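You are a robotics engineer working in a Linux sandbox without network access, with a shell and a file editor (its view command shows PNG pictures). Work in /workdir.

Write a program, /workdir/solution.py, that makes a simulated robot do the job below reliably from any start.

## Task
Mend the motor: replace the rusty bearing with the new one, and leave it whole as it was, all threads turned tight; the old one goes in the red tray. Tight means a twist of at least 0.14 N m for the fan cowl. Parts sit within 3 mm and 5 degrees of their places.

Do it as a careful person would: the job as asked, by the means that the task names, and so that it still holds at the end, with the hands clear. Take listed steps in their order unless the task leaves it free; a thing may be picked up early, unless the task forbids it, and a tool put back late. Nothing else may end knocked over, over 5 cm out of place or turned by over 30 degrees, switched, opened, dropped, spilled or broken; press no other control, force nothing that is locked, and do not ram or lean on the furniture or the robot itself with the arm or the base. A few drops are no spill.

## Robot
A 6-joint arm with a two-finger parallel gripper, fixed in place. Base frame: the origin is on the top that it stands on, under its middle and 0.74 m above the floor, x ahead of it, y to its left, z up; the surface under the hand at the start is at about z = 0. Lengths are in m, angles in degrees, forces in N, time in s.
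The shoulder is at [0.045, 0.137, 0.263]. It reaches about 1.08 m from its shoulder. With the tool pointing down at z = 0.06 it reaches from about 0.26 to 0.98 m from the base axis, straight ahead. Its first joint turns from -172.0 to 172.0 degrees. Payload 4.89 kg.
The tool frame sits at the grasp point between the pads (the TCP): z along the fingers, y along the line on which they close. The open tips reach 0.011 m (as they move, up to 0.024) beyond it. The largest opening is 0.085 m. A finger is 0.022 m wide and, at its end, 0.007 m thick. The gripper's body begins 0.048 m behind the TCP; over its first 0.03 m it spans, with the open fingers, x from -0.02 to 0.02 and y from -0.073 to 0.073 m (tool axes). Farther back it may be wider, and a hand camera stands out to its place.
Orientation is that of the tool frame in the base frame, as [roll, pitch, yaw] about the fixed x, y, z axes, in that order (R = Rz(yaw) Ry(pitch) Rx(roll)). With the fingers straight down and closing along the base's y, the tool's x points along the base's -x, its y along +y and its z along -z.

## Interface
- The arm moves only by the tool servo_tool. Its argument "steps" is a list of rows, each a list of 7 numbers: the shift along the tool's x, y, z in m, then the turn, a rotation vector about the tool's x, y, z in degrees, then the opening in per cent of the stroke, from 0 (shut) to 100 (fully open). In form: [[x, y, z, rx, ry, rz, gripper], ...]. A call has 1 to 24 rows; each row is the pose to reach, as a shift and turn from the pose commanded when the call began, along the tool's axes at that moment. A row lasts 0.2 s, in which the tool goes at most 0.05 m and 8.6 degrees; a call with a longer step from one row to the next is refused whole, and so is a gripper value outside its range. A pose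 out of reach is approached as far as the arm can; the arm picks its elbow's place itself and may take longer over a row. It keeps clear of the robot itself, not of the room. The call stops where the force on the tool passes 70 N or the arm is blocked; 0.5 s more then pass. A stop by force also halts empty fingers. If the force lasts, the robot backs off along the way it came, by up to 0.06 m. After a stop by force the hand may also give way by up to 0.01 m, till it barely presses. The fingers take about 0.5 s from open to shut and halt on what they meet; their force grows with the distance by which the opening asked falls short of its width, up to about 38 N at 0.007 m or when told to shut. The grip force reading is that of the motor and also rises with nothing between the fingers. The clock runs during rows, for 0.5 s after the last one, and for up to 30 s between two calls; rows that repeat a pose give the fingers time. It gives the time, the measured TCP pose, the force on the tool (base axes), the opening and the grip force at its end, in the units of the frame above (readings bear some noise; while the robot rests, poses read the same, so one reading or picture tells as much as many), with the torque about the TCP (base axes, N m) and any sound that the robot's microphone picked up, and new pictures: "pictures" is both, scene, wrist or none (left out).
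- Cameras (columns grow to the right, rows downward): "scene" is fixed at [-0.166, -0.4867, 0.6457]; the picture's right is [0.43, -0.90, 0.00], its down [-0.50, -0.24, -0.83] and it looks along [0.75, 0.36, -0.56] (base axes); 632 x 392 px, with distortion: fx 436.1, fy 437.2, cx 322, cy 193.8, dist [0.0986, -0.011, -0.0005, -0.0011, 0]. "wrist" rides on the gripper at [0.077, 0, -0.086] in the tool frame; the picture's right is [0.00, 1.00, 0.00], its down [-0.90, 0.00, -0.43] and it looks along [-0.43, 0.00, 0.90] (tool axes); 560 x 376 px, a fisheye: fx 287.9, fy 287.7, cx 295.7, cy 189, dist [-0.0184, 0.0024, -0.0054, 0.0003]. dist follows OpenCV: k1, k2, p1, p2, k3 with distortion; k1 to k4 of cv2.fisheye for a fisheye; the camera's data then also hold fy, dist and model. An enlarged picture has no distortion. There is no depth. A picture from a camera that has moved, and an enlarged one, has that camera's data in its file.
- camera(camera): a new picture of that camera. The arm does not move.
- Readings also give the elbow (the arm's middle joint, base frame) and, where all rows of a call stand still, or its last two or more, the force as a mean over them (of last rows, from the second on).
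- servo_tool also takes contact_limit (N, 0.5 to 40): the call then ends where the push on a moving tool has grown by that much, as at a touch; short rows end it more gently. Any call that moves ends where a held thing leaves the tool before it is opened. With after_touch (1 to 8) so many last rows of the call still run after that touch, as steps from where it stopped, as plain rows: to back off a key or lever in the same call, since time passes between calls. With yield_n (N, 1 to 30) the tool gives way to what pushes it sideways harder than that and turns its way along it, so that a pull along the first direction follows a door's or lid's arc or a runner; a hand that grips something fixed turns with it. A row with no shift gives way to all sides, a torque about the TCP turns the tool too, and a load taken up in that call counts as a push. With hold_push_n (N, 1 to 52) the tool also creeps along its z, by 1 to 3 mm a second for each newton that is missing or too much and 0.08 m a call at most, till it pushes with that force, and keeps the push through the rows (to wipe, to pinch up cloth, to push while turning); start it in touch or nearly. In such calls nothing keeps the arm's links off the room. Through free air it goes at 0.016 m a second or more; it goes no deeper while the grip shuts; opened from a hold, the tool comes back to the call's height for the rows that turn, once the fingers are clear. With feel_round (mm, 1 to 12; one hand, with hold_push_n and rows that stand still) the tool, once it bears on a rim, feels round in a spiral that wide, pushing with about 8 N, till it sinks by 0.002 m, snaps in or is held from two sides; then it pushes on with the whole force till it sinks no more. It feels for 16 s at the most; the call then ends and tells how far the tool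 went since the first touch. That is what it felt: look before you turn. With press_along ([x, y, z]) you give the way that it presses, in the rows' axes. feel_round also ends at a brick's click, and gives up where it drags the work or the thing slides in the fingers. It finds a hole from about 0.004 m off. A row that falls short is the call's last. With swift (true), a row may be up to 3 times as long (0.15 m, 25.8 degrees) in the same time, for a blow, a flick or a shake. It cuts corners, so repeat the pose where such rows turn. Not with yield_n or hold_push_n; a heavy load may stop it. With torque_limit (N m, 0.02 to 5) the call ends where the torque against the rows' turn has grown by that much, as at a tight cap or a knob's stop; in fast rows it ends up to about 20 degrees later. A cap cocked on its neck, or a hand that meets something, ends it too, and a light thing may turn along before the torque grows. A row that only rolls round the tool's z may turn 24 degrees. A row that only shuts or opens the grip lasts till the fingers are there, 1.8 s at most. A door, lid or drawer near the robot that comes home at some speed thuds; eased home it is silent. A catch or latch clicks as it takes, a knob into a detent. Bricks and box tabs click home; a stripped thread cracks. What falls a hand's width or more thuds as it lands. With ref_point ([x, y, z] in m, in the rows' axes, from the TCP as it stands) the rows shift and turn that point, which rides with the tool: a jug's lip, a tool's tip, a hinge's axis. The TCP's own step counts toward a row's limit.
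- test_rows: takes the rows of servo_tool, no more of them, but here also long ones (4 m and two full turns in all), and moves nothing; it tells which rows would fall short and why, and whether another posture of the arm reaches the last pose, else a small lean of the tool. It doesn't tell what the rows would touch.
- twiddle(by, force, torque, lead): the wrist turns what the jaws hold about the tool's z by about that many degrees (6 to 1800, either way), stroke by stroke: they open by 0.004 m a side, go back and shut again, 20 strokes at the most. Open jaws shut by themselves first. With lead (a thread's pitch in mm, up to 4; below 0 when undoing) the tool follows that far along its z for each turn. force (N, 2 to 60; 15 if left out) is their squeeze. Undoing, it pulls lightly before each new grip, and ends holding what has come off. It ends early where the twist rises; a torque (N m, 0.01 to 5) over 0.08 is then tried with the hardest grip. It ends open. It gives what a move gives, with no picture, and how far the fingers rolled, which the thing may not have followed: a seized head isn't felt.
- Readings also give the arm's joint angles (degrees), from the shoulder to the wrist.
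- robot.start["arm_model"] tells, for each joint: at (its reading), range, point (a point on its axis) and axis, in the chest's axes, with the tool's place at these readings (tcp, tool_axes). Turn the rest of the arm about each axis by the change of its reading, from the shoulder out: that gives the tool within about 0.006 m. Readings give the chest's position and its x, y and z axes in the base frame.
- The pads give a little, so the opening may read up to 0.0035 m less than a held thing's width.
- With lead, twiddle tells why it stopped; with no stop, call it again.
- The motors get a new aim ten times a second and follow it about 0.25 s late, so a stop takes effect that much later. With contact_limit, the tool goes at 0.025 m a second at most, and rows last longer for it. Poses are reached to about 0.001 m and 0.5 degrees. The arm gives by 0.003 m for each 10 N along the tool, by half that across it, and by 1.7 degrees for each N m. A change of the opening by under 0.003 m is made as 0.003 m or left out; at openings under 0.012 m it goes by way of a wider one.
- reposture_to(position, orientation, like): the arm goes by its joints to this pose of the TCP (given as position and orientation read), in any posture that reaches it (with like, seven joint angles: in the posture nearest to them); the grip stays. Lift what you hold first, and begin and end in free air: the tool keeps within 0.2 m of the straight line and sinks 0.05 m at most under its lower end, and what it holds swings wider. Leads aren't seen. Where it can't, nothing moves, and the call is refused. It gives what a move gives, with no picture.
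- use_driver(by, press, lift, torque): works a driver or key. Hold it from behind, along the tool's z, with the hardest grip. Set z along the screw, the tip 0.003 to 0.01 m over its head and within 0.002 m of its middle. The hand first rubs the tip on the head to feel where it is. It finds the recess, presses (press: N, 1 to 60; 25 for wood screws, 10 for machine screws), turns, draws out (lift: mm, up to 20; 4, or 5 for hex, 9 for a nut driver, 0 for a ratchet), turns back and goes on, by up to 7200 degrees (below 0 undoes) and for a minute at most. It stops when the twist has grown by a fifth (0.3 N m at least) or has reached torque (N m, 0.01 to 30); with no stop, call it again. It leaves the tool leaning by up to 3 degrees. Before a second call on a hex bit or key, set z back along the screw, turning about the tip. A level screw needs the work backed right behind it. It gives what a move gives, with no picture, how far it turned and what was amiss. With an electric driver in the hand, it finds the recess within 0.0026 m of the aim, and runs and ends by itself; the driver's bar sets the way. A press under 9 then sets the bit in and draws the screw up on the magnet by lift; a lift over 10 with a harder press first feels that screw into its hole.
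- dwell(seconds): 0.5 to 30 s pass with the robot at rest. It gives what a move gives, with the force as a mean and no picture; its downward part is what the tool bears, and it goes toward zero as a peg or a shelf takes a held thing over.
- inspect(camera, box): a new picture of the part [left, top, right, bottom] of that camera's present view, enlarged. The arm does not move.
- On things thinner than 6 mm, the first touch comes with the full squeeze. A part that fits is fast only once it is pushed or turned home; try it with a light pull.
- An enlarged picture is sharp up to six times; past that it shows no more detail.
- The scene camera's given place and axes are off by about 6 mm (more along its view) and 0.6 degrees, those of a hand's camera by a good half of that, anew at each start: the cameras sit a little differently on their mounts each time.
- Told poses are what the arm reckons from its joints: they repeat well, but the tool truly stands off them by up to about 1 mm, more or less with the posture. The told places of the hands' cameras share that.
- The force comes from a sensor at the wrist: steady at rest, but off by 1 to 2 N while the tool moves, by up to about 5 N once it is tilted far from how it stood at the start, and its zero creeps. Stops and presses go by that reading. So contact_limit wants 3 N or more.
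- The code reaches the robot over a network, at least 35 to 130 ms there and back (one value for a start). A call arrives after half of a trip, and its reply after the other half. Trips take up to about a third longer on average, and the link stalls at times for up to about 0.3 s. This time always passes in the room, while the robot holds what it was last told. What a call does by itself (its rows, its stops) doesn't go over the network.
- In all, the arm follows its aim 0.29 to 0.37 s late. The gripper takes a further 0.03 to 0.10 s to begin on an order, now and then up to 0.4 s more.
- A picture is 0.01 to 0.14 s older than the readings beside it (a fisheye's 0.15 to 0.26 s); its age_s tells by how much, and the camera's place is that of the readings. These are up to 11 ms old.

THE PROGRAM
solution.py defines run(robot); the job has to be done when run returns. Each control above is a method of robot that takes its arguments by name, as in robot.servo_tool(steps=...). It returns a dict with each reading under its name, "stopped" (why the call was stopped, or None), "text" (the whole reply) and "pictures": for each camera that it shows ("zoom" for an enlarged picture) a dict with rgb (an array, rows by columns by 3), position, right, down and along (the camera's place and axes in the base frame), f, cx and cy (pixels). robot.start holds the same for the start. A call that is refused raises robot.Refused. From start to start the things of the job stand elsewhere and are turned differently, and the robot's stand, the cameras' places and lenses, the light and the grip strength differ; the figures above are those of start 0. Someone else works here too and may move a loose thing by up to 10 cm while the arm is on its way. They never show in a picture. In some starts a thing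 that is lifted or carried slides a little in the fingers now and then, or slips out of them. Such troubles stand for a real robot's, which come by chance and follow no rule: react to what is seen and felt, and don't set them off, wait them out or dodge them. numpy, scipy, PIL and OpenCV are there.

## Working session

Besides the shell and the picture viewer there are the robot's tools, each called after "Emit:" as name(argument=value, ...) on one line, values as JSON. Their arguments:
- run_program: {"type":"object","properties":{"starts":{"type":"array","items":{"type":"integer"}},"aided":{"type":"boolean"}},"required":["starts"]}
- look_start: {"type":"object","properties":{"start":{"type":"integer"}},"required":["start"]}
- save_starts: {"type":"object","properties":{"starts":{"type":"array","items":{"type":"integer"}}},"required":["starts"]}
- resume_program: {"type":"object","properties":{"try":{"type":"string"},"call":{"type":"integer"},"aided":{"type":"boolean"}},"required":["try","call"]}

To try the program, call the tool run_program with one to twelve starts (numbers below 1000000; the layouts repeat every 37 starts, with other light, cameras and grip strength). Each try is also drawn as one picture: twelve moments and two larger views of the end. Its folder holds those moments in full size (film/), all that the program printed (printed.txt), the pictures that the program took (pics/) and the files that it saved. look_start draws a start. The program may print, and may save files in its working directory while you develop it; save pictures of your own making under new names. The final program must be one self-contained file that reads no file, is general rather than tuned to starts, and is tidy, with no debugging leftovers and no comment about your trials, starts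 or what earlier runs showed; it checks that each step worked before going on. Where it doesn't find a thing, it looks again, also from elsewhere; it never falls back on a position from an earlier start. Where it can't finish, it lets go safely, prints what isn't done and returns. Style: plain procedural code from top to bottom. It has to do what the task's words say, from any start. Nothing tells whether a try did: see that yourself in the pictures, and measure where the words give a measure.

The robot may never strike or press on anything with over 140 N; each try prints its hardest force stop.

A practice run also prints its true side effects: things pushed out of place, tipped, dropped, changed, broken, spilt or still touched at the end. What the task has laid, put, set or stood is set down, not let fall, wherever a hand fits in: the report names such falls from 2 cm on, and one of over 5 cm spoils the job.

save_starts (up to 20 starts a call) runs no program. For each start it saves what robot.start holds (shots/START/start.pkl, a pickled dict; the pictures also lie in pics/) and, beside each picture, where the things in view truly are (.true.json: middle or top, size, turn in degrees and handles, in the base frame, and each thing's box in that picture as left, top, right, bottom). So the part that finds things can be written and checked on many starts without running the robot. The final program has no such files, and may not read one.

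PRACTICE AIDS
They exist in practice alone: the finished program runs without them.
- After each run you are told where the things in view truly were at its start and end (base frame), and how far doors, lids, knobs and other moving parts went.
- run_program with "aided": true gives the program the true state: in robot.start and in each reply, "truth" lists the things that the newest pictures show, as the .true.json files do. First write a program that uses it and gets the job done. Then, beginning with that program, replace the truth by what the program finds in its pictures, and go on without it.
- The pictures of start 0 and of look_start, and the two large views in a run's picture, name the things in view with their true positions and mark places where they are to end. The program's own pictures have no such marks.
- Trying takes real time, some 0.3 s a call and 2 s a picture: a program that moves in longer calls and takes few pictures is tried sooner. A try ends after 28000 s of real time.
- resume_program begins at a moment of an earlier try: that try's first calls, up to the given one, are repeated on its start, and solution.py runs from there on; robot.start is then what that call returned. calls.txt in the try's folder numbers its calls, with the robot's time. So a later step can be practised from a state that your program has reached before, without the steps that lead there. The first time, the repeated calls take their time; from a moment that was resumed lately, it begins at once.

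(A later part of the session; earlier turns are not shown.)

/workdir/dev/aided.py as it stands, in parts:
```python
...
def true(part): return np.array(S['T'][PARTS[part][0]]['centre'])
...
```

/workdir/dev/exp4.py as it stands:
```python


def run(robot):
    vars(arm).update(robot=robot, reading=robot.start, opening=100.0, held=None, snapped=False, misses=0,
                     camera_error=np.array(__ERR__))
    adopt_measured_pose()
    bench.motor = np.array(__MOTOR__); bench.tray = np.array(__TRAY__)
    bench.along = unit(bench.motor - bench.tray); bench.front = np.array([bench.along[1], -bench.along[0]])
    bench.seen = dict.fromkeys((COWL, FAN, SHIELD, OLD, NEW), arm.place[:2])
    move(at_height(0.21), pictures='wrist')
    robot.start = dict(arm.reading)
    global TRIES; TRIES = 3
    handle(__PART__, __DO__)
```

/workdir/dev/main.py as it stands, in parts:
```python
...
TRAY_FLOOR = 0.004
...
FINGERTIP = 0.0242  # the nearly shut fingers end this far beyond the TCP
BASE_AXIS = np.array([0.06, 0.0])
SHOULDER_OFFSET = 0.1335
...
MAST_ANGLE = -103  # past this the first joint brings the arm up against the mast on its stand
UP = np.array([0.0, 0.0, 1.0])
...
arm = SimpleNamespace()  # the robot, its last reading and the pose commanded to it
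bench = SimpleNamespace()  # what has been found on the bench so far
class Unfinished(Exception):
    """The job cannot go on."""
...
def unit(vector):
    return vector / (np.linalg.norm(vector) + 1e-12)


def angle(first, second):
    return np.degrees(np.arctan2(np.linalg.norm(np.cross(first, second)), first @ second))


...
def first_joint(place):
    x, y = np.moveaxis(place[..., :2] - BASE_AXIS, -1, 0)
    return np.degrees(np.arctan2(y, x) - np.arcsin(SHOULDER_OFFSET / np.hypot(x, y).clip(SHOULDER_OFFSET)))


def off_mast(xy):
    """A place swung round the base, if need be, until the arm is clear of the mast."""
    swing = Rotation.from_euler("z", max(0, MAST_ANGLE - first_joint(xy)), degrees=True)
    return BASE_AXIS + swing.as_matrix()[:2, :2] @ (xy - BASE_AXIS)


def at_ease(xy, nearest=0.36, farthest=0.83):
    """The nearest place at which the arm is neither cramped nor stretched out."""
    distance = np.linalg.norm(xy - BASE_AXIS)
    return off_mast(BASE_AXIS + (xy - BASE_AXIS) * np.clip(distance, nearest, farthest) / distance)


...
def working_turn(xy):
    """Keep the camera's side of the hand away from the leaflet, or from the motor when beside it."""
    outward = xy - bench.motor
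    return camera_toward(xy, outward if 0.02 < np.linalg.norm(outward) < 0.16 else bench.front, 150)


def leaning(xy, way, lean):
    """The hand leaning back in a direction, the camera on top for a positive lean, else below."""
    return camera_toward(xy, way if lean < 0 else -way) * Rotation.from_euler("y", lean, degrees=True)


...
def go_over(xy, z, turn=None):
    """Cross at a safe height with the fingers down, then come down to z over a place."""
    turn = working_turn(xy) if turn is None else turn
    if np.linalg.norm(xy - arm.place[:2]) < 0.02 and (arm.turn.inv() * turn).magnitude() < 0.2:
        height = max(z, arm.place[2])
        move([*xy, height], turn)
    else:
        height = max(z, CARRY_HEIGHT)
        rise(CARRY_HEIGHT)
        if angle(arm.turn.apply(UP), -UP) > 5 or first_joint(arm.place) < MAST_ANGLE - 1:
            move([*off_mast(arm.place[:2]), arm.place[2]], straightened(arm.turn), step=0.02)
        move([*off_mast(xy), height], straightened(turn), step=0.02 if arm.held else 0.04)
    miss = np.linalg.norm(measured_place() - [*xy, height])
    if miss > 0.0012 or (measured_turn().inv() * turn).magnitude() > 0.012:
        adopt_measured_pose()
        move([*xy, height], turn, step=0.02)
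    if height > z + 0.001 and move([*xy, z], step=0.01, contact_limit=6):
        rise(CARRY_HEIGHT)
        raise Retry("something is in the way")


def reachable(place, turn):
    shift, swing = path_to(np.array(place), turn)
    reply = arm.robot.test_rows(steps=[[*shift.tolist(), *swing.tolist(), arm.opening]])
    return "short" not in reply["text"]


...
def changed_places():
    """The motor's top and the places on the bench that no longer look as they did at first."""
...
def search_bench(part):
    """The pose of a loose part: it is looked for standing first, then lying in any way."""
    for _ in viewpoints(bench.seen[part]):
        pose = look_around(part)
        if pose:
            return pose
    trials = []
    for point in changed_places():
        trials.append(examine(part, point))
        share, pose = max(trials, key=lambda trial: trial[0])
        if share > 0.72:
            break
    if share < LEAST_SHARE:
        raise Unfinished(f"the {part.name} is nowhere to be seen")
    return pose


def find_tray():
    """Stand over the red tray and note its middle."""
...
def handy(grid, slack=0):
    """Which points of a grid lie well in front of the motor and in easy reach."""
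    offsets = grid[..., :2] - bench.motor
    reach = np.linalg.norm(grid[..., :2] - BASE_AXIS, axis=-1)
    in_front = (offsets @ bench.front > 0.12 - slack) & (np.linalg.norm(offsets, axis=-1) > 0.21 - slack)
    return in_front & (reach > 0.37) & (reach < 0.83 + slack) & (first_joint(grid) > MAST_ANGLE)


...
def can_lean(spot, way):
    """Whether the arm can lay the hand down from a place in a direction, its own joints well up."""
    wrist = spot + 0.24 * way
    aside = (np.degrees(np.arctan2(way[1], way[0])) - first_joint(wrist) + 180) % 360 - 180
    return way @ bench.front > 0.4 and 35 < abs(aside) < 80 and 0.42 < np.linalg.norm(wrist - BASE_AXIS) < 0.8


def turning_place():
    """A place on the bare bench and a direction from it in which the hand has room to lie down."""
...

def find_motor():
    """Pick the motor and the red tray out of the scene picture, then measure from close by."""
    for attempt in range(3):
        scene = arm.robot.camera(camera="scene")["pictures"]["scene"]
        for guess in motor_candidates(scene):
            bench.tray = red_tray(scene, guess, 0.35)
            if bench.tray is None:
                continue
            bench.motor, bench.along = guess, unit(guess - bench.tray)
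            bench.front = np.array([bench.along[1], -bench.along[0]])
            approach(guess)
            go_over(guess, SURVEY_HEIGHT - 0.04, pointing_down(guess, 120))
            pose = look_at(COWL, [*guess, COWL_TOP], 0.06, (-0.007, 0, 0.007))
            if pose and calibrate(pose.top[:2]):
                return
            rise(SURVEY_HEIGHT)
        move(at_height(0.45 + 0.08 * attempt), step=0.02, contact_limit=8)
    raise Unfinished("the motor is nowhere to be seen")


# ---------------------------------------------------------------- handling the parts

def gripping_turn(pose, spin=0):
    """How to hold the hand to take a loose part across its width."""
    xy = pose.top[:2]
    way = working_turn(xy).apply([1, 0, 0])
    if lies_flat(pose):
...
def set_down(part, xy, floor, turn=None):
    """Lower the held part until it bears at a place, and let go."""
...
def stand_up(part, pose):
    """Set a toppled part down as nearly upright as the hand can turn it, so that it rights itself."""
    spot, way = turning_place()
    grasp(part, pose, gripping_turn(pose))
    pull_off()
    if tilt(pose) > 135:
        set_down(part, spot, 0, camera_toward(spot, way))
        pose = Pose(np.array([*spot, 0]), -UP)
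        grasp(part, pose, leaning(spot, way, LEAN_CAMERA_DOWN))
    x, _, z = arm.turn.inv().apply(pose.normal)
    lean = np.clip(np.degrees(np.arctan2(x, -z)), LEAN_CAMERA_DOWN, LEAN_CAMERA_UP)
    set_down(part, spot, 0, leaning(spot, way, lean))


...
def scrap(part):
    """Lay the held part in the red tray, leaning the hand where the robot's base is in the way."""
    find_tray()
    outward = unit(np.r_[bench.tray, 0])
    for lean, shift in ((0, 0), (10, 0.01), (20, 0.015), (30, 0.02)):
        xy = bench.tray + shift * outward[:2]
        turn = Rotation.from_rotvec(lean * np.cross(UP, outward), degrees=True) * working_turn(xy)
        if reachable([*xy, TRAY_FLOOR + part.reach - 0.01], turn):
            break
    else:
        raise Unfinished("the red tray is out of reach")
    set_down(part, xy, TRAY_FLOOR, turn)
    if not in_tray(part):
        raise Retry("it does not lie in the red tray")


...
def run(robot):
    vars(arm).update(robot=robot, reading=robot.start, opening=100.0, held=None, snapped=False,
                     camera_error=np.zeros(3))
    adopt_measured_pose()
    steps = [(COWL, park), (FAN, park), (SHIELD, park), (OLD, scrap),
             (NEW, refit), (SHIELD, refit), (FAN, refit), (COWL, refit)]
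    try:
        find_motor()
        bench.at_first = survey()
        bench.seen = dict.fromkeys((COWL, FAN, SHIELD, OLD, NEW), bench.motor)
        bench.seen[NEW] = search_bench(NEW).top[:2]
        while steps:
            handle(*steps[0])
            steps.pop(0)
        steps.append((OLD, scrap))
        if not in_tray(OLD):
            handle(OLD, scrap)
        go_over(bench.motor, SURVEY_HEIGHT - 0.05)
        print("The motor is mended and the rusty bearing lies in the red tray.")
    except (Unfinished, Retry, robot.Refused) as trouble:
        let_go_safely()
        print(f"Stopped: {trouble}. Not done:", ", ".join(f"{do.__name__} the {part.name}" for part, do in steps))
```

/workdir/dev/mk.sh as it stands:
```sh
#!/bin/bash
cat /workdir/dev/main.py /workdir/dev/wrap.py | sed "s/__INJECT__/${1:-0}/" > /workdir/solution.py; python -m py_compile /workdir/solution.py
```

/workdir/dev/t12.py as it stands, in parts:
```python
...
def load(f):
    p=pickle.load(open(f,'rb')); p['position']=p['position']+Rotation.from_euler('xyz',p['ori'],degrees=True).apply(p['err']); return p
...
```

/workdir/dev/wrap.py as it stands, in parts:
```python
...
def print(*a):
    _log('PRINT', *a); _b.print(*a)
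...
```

```bash
cd /workdir; grep -n -B3 "true leaflet\|true red tray" runs/044_start114/log.txt | grep -v "inspect$\|camera$\|face" | cut -c1-210 | head -40; echo; grep -n -B6 "PRINT.*slipped" runs/044_start121/log.txt runs/044_start124/log.txt | cut -c1-260; python dev/t18.py 'runs/044*/log.txt'
```

```text
2-      true new bearing [0.564, -0.345, 0.009] tilt 0
3-      true motor fan [0.45, -0.215, 0.129] tilt 0
4-      true fan cowl [0.45, -0.215, 0.116] tilt 0
5:      true leaflet [0.409, 0.007, 0.133] tilt 0
6-2 find_motor>approach t=2.0 p=[0.621, 0.1074, 0.3531] o=[-180.0, 0.1, 180.0] F=[-0.1, 0.0, 0.1] Mz=0.0 w=0.0853 j6=-2.7 
7-3 find_motor>approach t=18.4 p=[0.4448, -0.2296, 0.3597] o=[-180.0, 0.1, 180.0] F=[0.7, 0.7, -0.2] Mz=0.0 w=0.0853 j6=-48.2 
8:      true leaflet [0.418, -0.009, 0.133] tilt 0
9-      true white spares tray [0.564, -0.345, 0.007] tilt 0
10:      true red tray [0.21, -0.24, 0.015] tilt 0
--
40-25 search_bench>look_around>go_over t=62.1 p=[0.5628, -0.345, 0.2102] o=[179.8, -0.1, -83.7] F=[0.5, 0.8, -0.3] Mz=0.01 w=0.0853 j6=-143.4 
41-26 search_bench>look_around>go_over t=68.7 p=[0.5628, -0.3448, 0.0742] o=[179.8, -0.1, -83.7] F=[0.4, 0.0, 0.1] Mz=0.01 w=0.0853 j6=-143.4 
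42:      true leaflet [0.418, -0.011, 0.133] tilt 0
--
63-      true fan cowl [0.45, -0.215, 0.196] tilt 0
64-42 park>free_spot>go_over t=155.9 p=[0.4758, -0.4434, 0.2095] o=[-180.0, 0.1, -89.2] F=[0.7, 0.0, -0.7] Mz=0.01 w=0.0559 j6=-150.4 
65-      true fan cowl [0.476, -0.443, 0.196] tilt 0
66:      true leaflet [0.419, -0.023, 0.133] tilt 0
68-44 park>set_down>go_over t=159.0 p=[0.3122, -0.3795, 0.2102] o=[180.0, 0.2, -103.5] F=[0.7, -0.3, -0.7] Mz=0.01 w=0.0559 j6=-150.0 
69-      true fan cowl [0.312, -0.379, 0.197] tilt 0
70:      true red tray [0.209, -0.248, 0.015] tilt 0
71:      true leaflet [0.416, -0.04, 0.133] tilt 0
72-45 park>set_down>go_over t=165.7 p=[0.312, -0.3788, 0.0702] o=[180.0, 0.2, -103.5] F=[0.9, 0.0, -0.2] Mz=0.02 w=0.0559 j6=-150.0 
73-      true fan cowl [0.312, -0.379, 0.056] tilt 0
74:      true red tray [0.209, -0.25, 0.015] tilt 0
75:      true leaflet [0.416, -0.042, 0.133] tilt 0
76-46 park>set_down>lower t=169.6 p=[0.3129, -0.3795, 0.0418] o=[180.0, 0.2, -103.5] F=[0.7, 0.0, 0.1] Mz=0.01 w=0.0559 j6=-150.0 stopped in row 17: the force on the tool changed by as much as was asked; the co
77-      true fan cowl [0.313, -0.379, 0.028] tilt 0
78:      true red tray [0.209, -0.252, 0.015] tilt 0
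--
178-      true rusty bearing [0.45, -0.215, 0.193] tilt 1
179-116 find_tray>viewpoints>go_over t=302.8 p=[0.2436, -0.3105, 0.2105] o=[179.9, 0.0, -110.9] F=[0.8, -0.2, -0.3] Mz=0.0 w=0.0296 j6=-150.2 
180-      true rusty bearing [0.244, -0.311, 0.192] tilt 1
181:      true red tray [0.207, -0.262, 0.015] tilt 0
182:      true leaflet [0.414, -0.05, 0.134] tilt 1
--
184-118 scrap>reachable test_rows every row is in reach
185-119 scrap>set_down>go_over t=308.2 p=[0.2215, -0.2841, 0.2102] o=[179.9, 0.0, 75.9] F=[1.0, -0.2, 0.0] Mz=0.0 w=0.0296 j6=19.4 
186-      true rusty bearing [0.222, -0.284, 0.192] tilt 1
187:      true red tray [0.207, -0.264, 0.015] tilt 0

runs/044_start121/log.txt-160-112 take>rise t=283.6 p=[0.5998, -0.1656, 0.1743] o=[179.9, -0.3, -83.8] F=[0.0, 0.3, -1.1] Mz=-0.01 w=0.0296 j6=-126.8 
runs/044_start121/log.txt-161-      true rusty bearing [0.6, -0.165, 0.156] tilt 0
runs/044_start121/log.txt-162-113 take>rise t=285.1 p=[0.5997, -0.1658, 0.21] o=[179.9, -0.3, -83.8] F=[0.4, 0.6, -1.3] Mz=-0.02 w=0.0296 j6=-126.8 
runs/044_start121/log.txt-163-      true rusty bearing [0.6, -0.165, 0.192] tilt 0
runs/044_start121/log.txt-164-114 find_tray>viewpoints>go_over t=288.4 p=[0.3663, -0.1956, 0.2095] o=[179.9, -0.2, -83.8] F=[0.9, 1.0, -0.1] Mz=-0.01 w=0.0 j6=-150.2 heard: thud | stopped in row 14: the held thing left the tool; the commanded pose is now the m
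runs/044_start121/log.txt-165-      true rusty bearing [0.364, -0.195, 0.012] tilt 14
runs/044_start121/log.txt:166:PRINT rusty bearing: it slipped out of the fingers
--
runs/044_start121/log.txt-216-151 grasp>reach_round>go_over t=352.1 p=[0.7723, -0.1199, 0.0735] o=[-179.9, -0.1, -83.6] F=[-0.3, 0.2, 0.0] Mz=-0.01 w=0.0557 j6=-116.6 
runs/044_start121/log.txt-217-152 grasp>reach_round>lower t=355.7 p=[0.7722, -0.1198, 0.0287] o=[-179.9, -0.1, -83.6] F=[-0.2, 0.9, 0.2] Mz=0.0 w=0.0557 j6=-116.6 
runs/044_start121/log.txt-218-153 look_at>look_at>close_up inspect
runs/044_start121/log.txt-219-      face new bearing [ 0.7723 -0.1201  0.0136] share 0.89 tilt 0.4 OK
runs/044_start121/log.txt-220-154 take>grasp>open_to t=357.3 p=[0.7721, -0.1199, 0.0287] o=[-179.9, -0.1, -83.6] F=[-0.3, 0.8, 0.7] Mz=-0.01 w=0.0296 j6=-116.6 
runs/044_start121/log.txt-221-155 take>rise t=358.8 p=[0.7721, -0.1196, 0.109] o=[-179.9, -0.1, -83.6] F=[0.4, 1.2, -0.2] Mz=-0.02 w=0.0 j6=-116.6 stopped in row 5: the held thing left the tool; the commanded pose is now the measured one
runs/044_start121/log.txt:222:PRINT new bearing: it slipped out of the fingers
--
runs/044_start124/log.txt-257-184 grasp>reach_round>lower t=407.1 p=[0.4748, -0.4466, 0.0245] o=[-180.0, 0.2, -89.7] F=[-0.6, -0.1, 0.8] Mz=0.01 w=0.0751 j6=-150.2 
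runs/044_start124/log.txt-258-185 look_at>look_at>close_up inspect
runs/044_start124/log.txt-259-      face end shield [ 0.4752 -0.4475  0.0225] share 0.98 tilt 0.8 OK
runs/044_start124/log.txt-260-186 take>grasp>open_to t=408.7 p=[0.4748, -0.4466, 0.0246] o=[-180.0, 0.2, -89.7] F=[-0.6, 0.5, 1.5] Mz=0.01 w=0.0496 j6=-150.2 
runs/044_start124/log.txt-261-187 take>rise t=410.5 p=[0.4746, -0.4464, 0.1346] o=[179.7, 0.0, -89.7] F=[-0.4, 0.5, -0.4] Mz=-0.01 w=0.0 j6=-150.0 stopped in row 7: the held thing left the tool; the commanded pose is now the measured one
runs/044_start124/log.txt-262-      true rear end shield [0.539, -0.43, 0.012] tilt 178
runs/044_start124/log.txt:263:PRINT end shield: it slipped out of the fingers
motor fan 12
   18N:0.4mm(lat5) 18N:0.2mm(lat2) 18N:-0.1mm(lat4) 18N:-0.5mm(lat5) 17N:-0.1mm(lat3) 17N:-0.1mm(lat2) 16N:-0.5mm(lat4) 16N:-0.5mm(lat4) 15N:0.4mm(lat3) 15N:-0.1mm(lat4) 15N:-0.6mm(lat2) 10N:0.1mm(lat1)
rear end shield 12
   23N:0.3mm(lat3) 18N:0.3mm(lat3) 17N:-0.0mm(lat3) 16N:-0.0mm(lat5) 16N:-0.1mm(lat4) 15N:-0.5mm(lat2) 15N:-0.6mm(lat3) 9N:0.1mm(lat0) 9N:-0.8mm(lat1) 8N:0.3mm(lat2) 8N:-0.3mm(lat1) 6N:-0.1mm(lat1)
rusty bearing 12
   24N:0.6mm(lat1) 22N:0.2mm(lat3) 22N:0.1mm(lat3) 22N:-0.3mm(lat3) 20N:-0.0mm(lat3) 19N:0.1mm(lat3) 18N:-0.3mm(lat3) 16N:-0.3mm(lat3) 16N:-0.3mm(lat3) 16N:-0.6mm(lat1) 14N:0.2mm(lat2) 14N:-0.1mm(lat1)
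```

View /workdir/runs/044_start114/film.png

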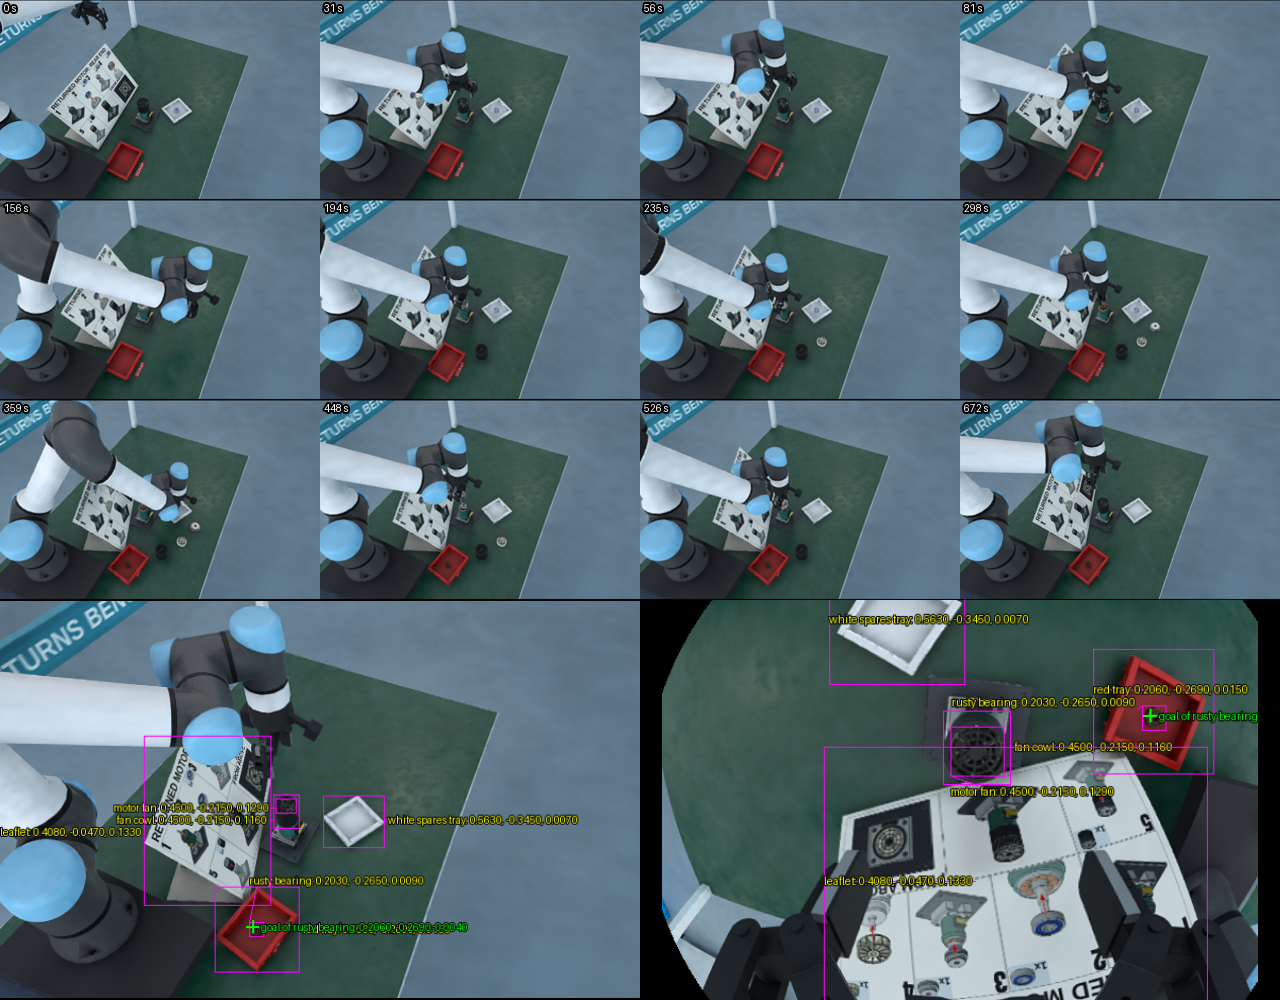

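```bash
cd /workdir; cat > dev/t19.py <<'P'
import glob,re,sys,numpy as np
for f in sorted(glob.glob('runs/*/log.txt'),key=lambda f:(int(f.split('start')[1].split('/')[0])%37,f)):
    L=open(f).read().split('\n'); out=[];last=None
    for l in L:
        m=re.match(r'\d+ (\S+) t=(\S+) p=\[(.*?)\]',l)
        if m: last=(m[2],m[3])
        m=re.match(r'\s+true leaflet \[(.*?)\]',l)
        if m: out.append((np.array([float(x) for x in m[1].split(',')])[:2],last))
    if len(out)>1:
        k=int(f.split('start')[1].split('/')[0])
        print(k%37,f.split('/')[1],out[0][0],'->',out[-1][0],round(np.linalg.norm(out[0][0]-out[-1][0]),3),[o[1] and o[1][0] for o in out])
P
python dev/t19.py; python - <<'P'
import json,glob
for k in range(20):
    for f in sorted(glob.glob(f'/workdir/shots/{k}/pics/*.true.json')):
        t=json.load(open(f)); t=t if isinstance(t,list) else t.get('things',t)
        x=[x for x in t if x['name']=='leaflet']
        if x: print(k,{a:b for a,b in x[0].items() if a not in ('box','name')}); break
P
```

```text
3 015_start3 [0.409 0.007] -> [ 0.488 -0.042] 0.093 [None, '10.0', '123.0', '124.9', '132.4', '263.9', '269.1', '273.6', '281.6', '285.4']
3 016_start40 [0.409 0.007] -> [ 0.488 -0.041] 0.092 [None, '15.8', '125.5', '127.6', '135.1', '270.5', '275.7', '280.2', '291.6']
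3 017_start77 [0.409 0.007] -> [ 0.465 -0.043] 0.075 [None, '18.2', '143.5', '195.4']
3 019_start3 [0.409 0.007] -> [ 0.414 -0.044] 0.051 [None, '9.8', '64.0', '70.5', '157.4', '161.7', '172.2', '329.2', '334.4', '338.9', '346.0', '353.3', '360.8']
3 044_start114 [0.409 0.007] -> [ 0.408 -0.047] 0.054 [None, '18.4', '68.7', '155.9', '159.0', '165.7', '302.8', '308.2', '312.7', '324.1', '327.4', '335.0', '339.6']
5 015_start5 [0.442 0.039] -> [0.464 0.033] 0.023 ['51.2', '174.4']
5 016_start42 [0.439 0.04 ] -> [0.463 0.033] 0.025 ['50.8', '173.7']
5 017_start79 [0.435 0.041] -> [0.454 0.04 ] 0.019 ['50.4', '60.0', '116.0', '184.8', '201.5']
5 019_start5 [0.442 0.039] -> [0.463 0.034] 0.022 ['51.1', '205.4']
5 036_start116 [0.435 0.041] -> [0.462 0.035] 0.028 ['50.2', '56.8', '99.1', '187.7']
0 {'centre': [0.619, 0.054, 0.133], 'size': [0.42, 0.193, 0.265], 'yaw': -2.0, 'tilt': 0, 'foot_top_z': [0.0, 0.265]}
1 {'centre': [0.54, -0.027, 0.133], 'size': [0.42, 0.193, 0.265], 'yaw': -5.0, 'tilt': 0, 'foot_top_z': [0.0, 0.265]}
3 {'centre': [0.409, 0.007, 0.133], 'size': [0.42, 0.193, 0.265], 'yaw': 4.0, 'tilt': 0, 'foot_top_z': [0.0, 0.265]}
4 {'centre': [-0.044, -0.599, 0.133], 'size': [0.42, 0.193, 0.265], 'yaw': 87.0, 'tilt': 0, 'foot_top_z': [0.0, 0.265]}
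6 {'centre': [0.537, -0.251, 0.133], 'size': [0.42, 0.193, 0.265], 'yaw': -46.0, 'tilt': 0, 'foot_top_z': [0.0, 0.265]}
7 {'centre': [-0.068, -0.476, 0.133], 'size': [0.42, 0.193, 0.265], 'yaw': 73.0, 'tilt': 0, 'foot_top_z': [0.0, 0.265]}
8 {'centre': [0.465, 0.039, 0.133], 'size': [0.42, 0.193, 0.265], 'yaw': -3.0, 'tilt': 0, 'foot_top_z': [0.0, 0.265]}
9 {'centre': [0.534, 0.099, 0.133], 'size': [0.42, 0.193, 0.265], 'yaw': -4.0, 'tilt': 0, 'foot_top_z': [0.0, 0.265]}
10 {'centre': [0.535, 0.067, 0.133], 'size': [0.42, 0.193, 0.265], 'yaw': 2.0, 'tilt': 0, 'foot_top_z': [0.0, 0.265]}
11 {'centre': [0.577, -0.519, 0.133], 'size': [0.42, 0.193, 0.265], 'yaw': 179.0, 'tilt': 0, 'foot_top_z': [0.0, 0.265]}
12 {'centre': [0.598, 0.111, 0.133], 'size': [0.42, 0.193, 0.265], 'yaw': 19.0, 'tilt': 0, 'foot_top_z': [0.0, 0.265]}
16 {'centre': [0.424, -0.485, 0.133], 'size': [0.42, 0.193, 0.265], 'yaw': -179.0, 'tilt': 0, 'foot_top_z': [0.0, 0.265]}
18 {'centre': [0.609, -0.353, 0.133], 'size': [0.42, 0.193, 0.265], 'yaw': -37.0, 'tilt': 0, 'foot_top_z': [0.0, 0.265]}
19 {'centre': [0.559, 0.121, 0.133], 'size': [0.42, 0.193, 0.265], 'yaw': -9.0, 'tilt': 0, 'foot_top_z': [0.0, 0.265]}
```

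```bash
cd /workdir; ls runs/044_start114/film; python - <<'P'
from PIL import Image
import glob
fs=sorted(glob.glob('/workdir/runs/044_start114/film/*.png'))
ims=[Image.open(fs[i]) for i in (0,1,4,8)]
w,h=ims[0].size; o=Image.new('RGB',(2*w,2*h))
for i,m in enumerate(ims): o.paste(m,((i%2)*w,(i//2)*h))
o.save('/tmp/a.png'); print(w,h)
P
```

```text
00_0s.png
01_31s.png
02_56s.png
03_81s.png
04_156s.png
05_194s.png
06_235s.png
07_298s.png
08_359s.png
09_448s.png
10_526s.png
11_672s.png
640 400
```

View /tmp/a.png

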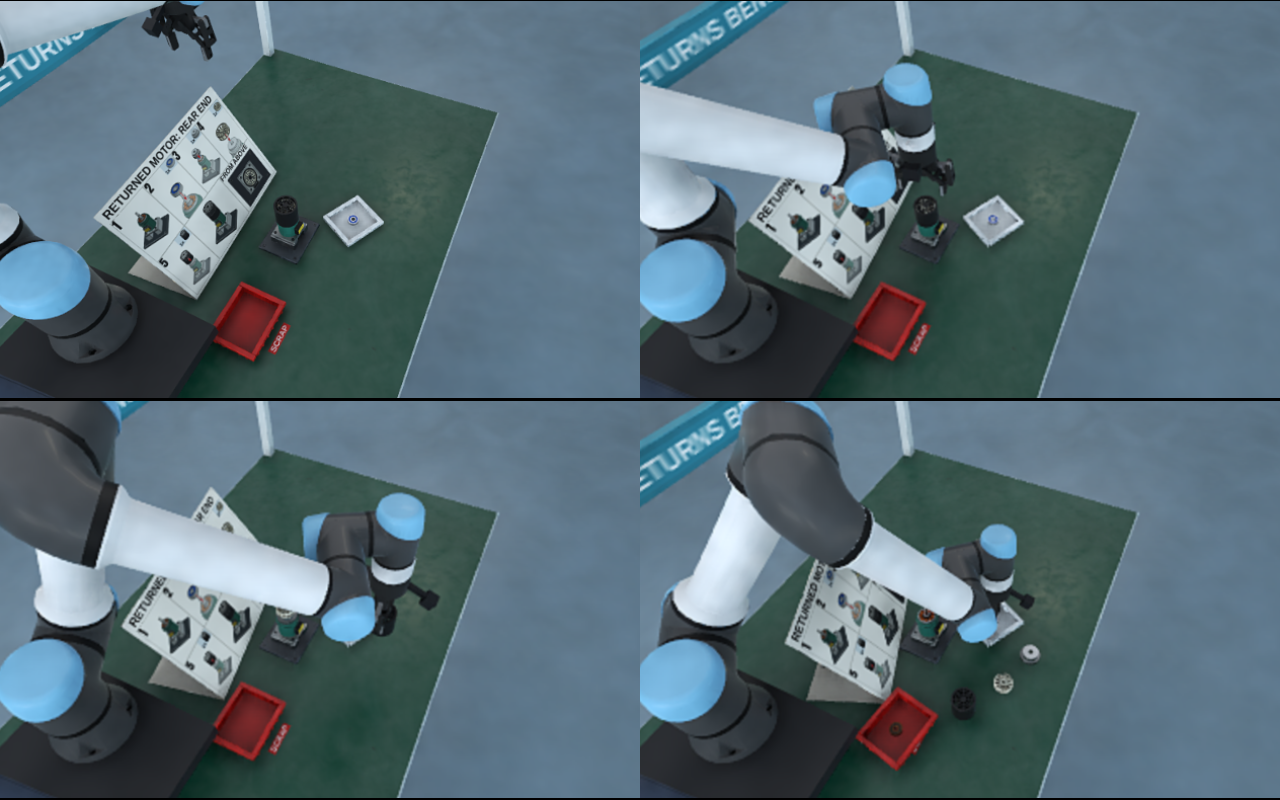

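```bash
cd /workdir; cp dev/main.py dev/main_v4.py; python - <<'P'
s=open('dev/main.py').read()
def rep(a,b,n=1):
    global s
    assert s.count(a)==n,(a,s.count(a))
    s=s.replace(a,b)
rep('''def off_mast(xy):
    """A place swung round the base, if need be, until the arm is clear of the mast."""
    swing = Rotation.from_euler("z", max(0, MAST_ANGLE - first_joint(xy)), degrees=True)
''','''def swung_back(xy):
    """A place swung round the base, if need be, until the first joint keeps its least angle."""
    swing = Rotation.from_euler("z", max(0, arm.least_angle - first_joint(xy)), degrees=True)
''')
s=s.replace('off_mast','swung_back')
rep("first_joint(arm.place) < MAST_ANGLE - 1","first_joint(arm.place) < arm.least_angle - 1")
rep('''    return in_front & (reach > 0.37) & (reach < 0.83 + slack) & (first_joint(grid) > MAST_ANGLE)
''','''    in_swing = first_joint(grid) > (MAST_ANGLE if slack else arm.least_angle)
    return in_front & in_swing & (reach > 0.37) & (reach < 0.83 + slack)
''')
rep('''    trials = []
    for point in changed_places():
''','''    arm.least_angle = MAST_ANGLE
    trials = []
    for point in changed_places():
''')
rep('''    spot, way = turning_place()
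''','''    arm.least_angle = MAST_ANGLE
    spot, way = turning_place()
''')
rep("wrist = spot + 0.24 * way","wrist = spot + HAND_LENGTH * way")
rep('''BASE_AXIS = np.array''','''HAND_LENGTH = 0.24  # from the wrist to the TCP
BASE_AXIS = np.array''')
rep('''    """Lay the held part in the red tray, leaning the hand where the robot's base is in the way."""
    find_tray()
    outward = unit(np.r_[bench.tray, 0])
    for lean, shift in ((0, 0), (10, 0.01), (20, 0.015), (30, 0.02)):
        xy = bench.tray + shift * outward[:2]
        turn = Rotation.from_rotvec(lean * np.cross(UP, outward), degrees=True) * working_turn(xy)
        if reachable([*xy, TRAY_FLOOR + part.reach - 0.01], turn):
            break
    else:
        raise Unfinished("the red tray is out of reach")
    set_down(part, xy, TRAY_FLOOR, turn)
''','''    """Lay the held part in the red tray, leaning the hand toward where the arm is at ease."""
    find_tray()
    way = unit(at_ease(bench.tray) - bench.tray)
    for lean in (0, 10, 20, 30):
        turn = leaning(bench.tray, way, lean) if lean else working_turn(bench.tray)
        wrist = bench.tray - HAND_LENGTH * turn.apply(UP)[:2]
        if first_joint(wrist) > arm.least_angle and reachable([*bench.tray, TRAY_FLOOR + 0.012], turn):
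            break
    set_down(part, bench.tray, TRAY_FLOOR, turn)
''')
rep('''    raise Unfinished("the motor is nowhere to be seen")
''','''    raise Unfinished("the motor is nowhere to be seen")


def spare_leaflet():
    """Where the shoulder would sweep into the leaflet, swing little farther than the motor needs."""
    corner = bench.motor - 0.21 * bench.along - 0.33 * bench.front
    if np.linalg.norm(corner - BASE_AXIS) < 0.25:
        arm.least_angle = max(MAST_ANGLE, first_joint(bench.motor) - 18)
''')
rep('''        find_motor()
''','''        find_motor()
        spare_leaflet()
''')
rep("camera_error=np.zeros(3))","camera_error=np.zeros(3), least_angle=MAST_ANGLE)")
open('dev/main.py','w').write(s)
P
sed -i 's/misses=0,/least_angle=MAST_ANGLE,/' dev/exp4.py; dev/mk.sh 0
```

```text
(no output)
```

Emit:
run_program(starts=[114,151,116,156,125,117,113,124], aided=true)

```text
start 114: the program ran to its end; ended at 665 s after 283 calls; force stops 0; side effects: none; picture: runs/045_start114/film.png
truly, at the start (base frame, m): new bearing middle [0.564, -0.345, 0.009], turned -28.0 degrees; motor fan middle [0.45, -0.215, 0.129], turned 0.0 degrees; fan cowl middle [0.45, -0.215, 0.116], turned 0.0 degrees; red tray top [0.21, -0.24, 0.004], turned 0.0 degrees; leaflet middle [0.409, 0.007, 0.133], turned 4.0 degrees
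truly, at the end (base frame, m): motor fan middle [0.45, -0.215, 0.129], turned 0.0 degrees; fan cowl middle [0.45, -0.215, 0.116], turned 0.0 degrees; rusty bearing middle [0.221, -0.236, 0.009], turned -102.0 degrees; red tray top [0.21, -0.24, 0.004], turned 0.0 degrees; leaflet middle [0.418, -0.035, 0.133], turned 14.0 degrees; white spares tray middle [0.563, -0.345, 0.007], turned -28.0 degrees; red tray middle [0.21, -0.24, 0.015], turned 0.0 degrees
The motor is mended and the rusty bearing lies in the red tray.

start 151: the program ran to its end; ended at 653 s after 280 calls; force stops 0; side effects: none; picture: runs/045_start151/film.png
truly, at the start (base frame, m): new bearing middle [0.564, -0.345, 0.009], turned -28.0 degrees; motor fan middle [0.45, -0.215, 0.129], turned 0.0 degrees; fan cowl middle [0.45, -0.215, 0.116], turned 0.0 degrees; red tray top [0.21, -0.24, 0.004], turned 0.0 degrees; leaflet middle [0.409, 0.007, 0.133], turned 4.0 degrees
truly, at the end (base frame, m): motor fan middle [0.45, -0.215, 0.129], turned -1.0 degrees; fan cowl middle [0.45, -0.215, 0.116], turned -1.0 degrees; rusty bearing middle [0.222, -0.238, 0.009], turned -98.0 degrees; red tray top [0.21, -0.24, 0.004], turned 0.0 degrees; leaflet middle [0.417, -0.034, 0.133], turned 14.0 degrees; white spares tray middle [0.564, -0.345, 0.007], turned -28.0 degrees; red tray middle [0.21, -0.24, 0.015], turned 0.0 degrees
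The motor is mended and the rusty bearing lies in the red tray.

start 116: the program ran to its end; ended at 722 s after 316 calls; force stops 0; side effects: none; picture: runs/045_start116/film.png
truly, at the start (base frame, m): new bearing middle [0.725, -0.275, 0.009], turned 36.0 degrees; motor fan middle [0.5, -0.215, 0.129], turned 0.0 degrees; fan cowl middle [0.5, -0.215, 0.116], turned 0.0 degrees; red tray top [0.26, -0.24, 0.004], turned 0.0 degrees
truly, at the end (base frame, m): motor fan middle [0.5, -0.215, 0.129], turned 0.0 degrees; fan cowl middle [0.5, -0.215, 0.116], turned 0.0 degrees; rusty bearing middle [0.264, -0.248, 0.009], turned -65.0 degrees; red tray top [0.26, -0.24, 0.004], turned 0.0 degrees; leaflet middle [0.46, 0.036, 0.133], turned -4.0 degrees; red tray middle [0.26, -0.24, 0.015], turned 0.0 degrees; white spares tray middle [0.725, -0.275, 0.007], turned 36.0 degrees
end shield: it slipped out of the fingers
end shield: it slipped out of the fingers
The motor is mended and the rusty bearing lies in the red tray.

start 156: the program ran to its end; ended at 622 s after 279 calls; force stops 0; side effects: none; picture: runs/045_start156/film.png
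truly, at the start (base frame, m): new bearing middle [0.616, -0.207, 0.009], turned -9.0 degrees; motor fan middle [0.45, -0.215, 0.129], turned 0.0 degrees; fan cowl middle [0.45, -0.215, 0.116], turned 0.0 degrees; red tray top [0.21, -0.24, 0.004], turned 0.0 degrees; leaflet middle [0.465, 0.039, 0.133], turned -3.0 degrees; white spares tray middle [0.616, -0.207, 0.007], turned -9.0 degrees; red tray middle [0.21, -0.24, 0.015], turned 0.0 degrees
truly, at the end (base frame, m): motor fan middle [0.45, -0.215, 0.129], turned 0.0 degrees; fan cowl middle [0.45, -0.215, 0.116], turned -1.0 degrees; rusty bearing middle [0.219, -0.236, 0.009], turned -98.0 degrees; red tray top [0.21, -0.24, 0.004], turned 0.0 degrees; leaflet middle [0.465, 0.039, 0.133], turned -3.0 degrees; white spares tray middle [0.616, -0.207, 0.007], turned -9.0 degrees; red tray middle [0.21, -0.24, 0.015], turned 0.0 degrees
The motor is mended and the rusty bearing lies in the red tray.

start 125: the program ran to its end; ended at 655 s after 277 calls; force stops 0; side effects: none; picture: runs/045_start125/film.png
truly, at the start (base frame, m): new bearing middle [0.33, -0.68, 0.009], turned -31.0 degrees; motor fan middle [0.272, -0.435, 0.129], turned -45.0 degrees; fan cowl middle [0.272, -0.435, 0.116], turned -45.0 degrees; red tray top [0.085, -0.283, 0.004], turned -45.0 degrees; red tray middle [0.085, -0.283, 0.015], turned -45.0 degrees; leaflet middle [0.487, -0.347, 0.133], turned -52.0 degrees
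truly, at the end (base frame, m): motor fan middle [0.272, -0.435, 0.129], turned -45.0 degrees; fan cowl middle [0.272, -0.435, 0.116], turned -45.0 degrees; rusty bearing middle [0.078, -0.276, 0.009], turned -152.0 degrees; red tray top [0.085, -0.283, 0.004], turned -45.0 degrees; leaflet middle [0.487, -0.347, 0.133], turned -52.0 degrees; red tray middle [0.085, -0.283, 0.015], turned -45.0 degrees; white spares tray middle [0.33, -0.68, 0.007], turned -31.0 degrees
The motor is mended and the rusty bearing lies in the red tray.

start 117: the program ran to its end; ended at 922 s after 400 calls; force stops 0; side effects: none; picture: runs/045_start117/film.png
truly, at the start (base frame, m): new bearing middle [0.407, -0.625, 0.009], turned -58.0 degrees; motor fan middle [0.343, -0.435, 0.129], turned -45.0 degrees; fan cowl middle [0.343, -0.435, 0.116], turned -45.0 degrees; red tray top [0.156, -0.283, 0.004], turned -45.0 degrees; red tray middle [0.156, -0.283, 0.015], turned -45.0 degrees; white spares tray middle [0.407, -0.625, 0.007], turned -58.0 degrees; leaflet middle [0.537, -0.251, 0.133], turned -46.0 degrees
truly, at the end (base frame, m): motor fan middle [0.343, -0.435, 0.129], turned -44.0 degrees; fan cowl middle [0.343, -0.435, 0.116], turned -45.0 degrees; rusty bearing middle [0.149, -0.282, 0.009], turned -46.0 degrees; red tray top [0.156, -0.283, 0.004], turned -45.0 degrees; leaflet middle [0.537, -0.251, 0.133], turned -46.0 degrees; white spares tray middle [0.407, -0.625, 0.007], turned -58.0 degrees; red tray middle [0.156, -0.283, 0.015], turned -45.0 degrees
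end shield: it slipped out of the fingers
end shield: it had to be stood up first
new bearing: it slipped out of the fingers
new bearing: it slipped out of the fingers
The motor is mended and the rusty bearing lies in the red tray.

start 113: the program ran to its end; ended at 351 s after 137 calls; force stops 1, the hardest at 70 N; side effects: none; picture: runs/045_start113/film.png
truly, at the start (base frame, m): new bearing middle [0.613, -0.275, 0.009], turned 21.0 degrees; motor fan middle [0.55, -0.115, 0.129], turned 0.0 degrees; fan cowl middle [0.55, -0.115, 0.116], turned 0.0 degrees; red tray top [0.31, -0.14, 0.004], turned 0.0 degrees; leaflet middle [0.499, 0.119, 0.133], turned 10.0 degrees
truly, at the end (base frame, m): new bearing middle [0.613, -0.275, 0.009], turned 21.0 degrees; rear end shield middle [0.492, -0.352, 0.012], turned 0.0 degrees; motor fan middle [0.752, -0.215, 0.007], turned 0.0 degrees; fan cowl middle [0.408, -0.289, 0.028], turned -3.0 degrees; rusty bearing middle [0.772, -0.315, 0.005], turned 0.0 degrees; red tray top [0.307, -0.136, 0.004], turned 0.0 degrees; white spares tray middle [0.613, -0.275, 0.007], turned 21.0 degrees
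Stopped: the arm has run into something. Not done: scrap the rusty bearing, refit the new bearing, refit the end shield, refit the fan, refit the fan cowl

start 124: the program ran to its end; ended at 1386 s after 543 calls; force stops 0; side effects: none; picture: runs/045_start124/film.png
truly, at the start (base frame, m): new bearing middle [0.692, -0.305, 0.009], turned 17.0 degrees; motor fan middle [0.5, -0.215, 0.129], turned 0.0 degrees; fan cowl middle [0.5, -0.215, 0.116], turned 0.0 degrees; red tray top [0.26, -0.24, 0.004], turned 0.0 degrees; white spares tray middle [0.692, -0.305, 0.007], turned 17.0 degrees; leaflet middle [0.553, 0.084, 0.133], turned -13.0 degrees
truly, at the end (base frame, m): motor fan middle [0.5, -0.215, 0.129], turned -3.0 degrees; fan cowl middle [0.5, -0.215, 0.116], turned 45.0 degrees; rusty bearing middle [0.261, -0.243, 0.009], turned -82.0 degrees; red tray top [0.26, -0.24, 0.004], turned 0.0 degrees; white spares tray middle [0.693, -0.305, 0.007], turned 17.0 degrees; leaflet middle [0.553, 0.084, 0.133], turned -13.0 degrees; red tray middle [0.26, -0.24, 0.015], turned 0.0 degrees
end shield: it slipped out of the fingers
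end shield: it had to be stood up first
fan cowl: it had to be stood up first
The motor is mended and the rusty bearing lies in the red tray.
```

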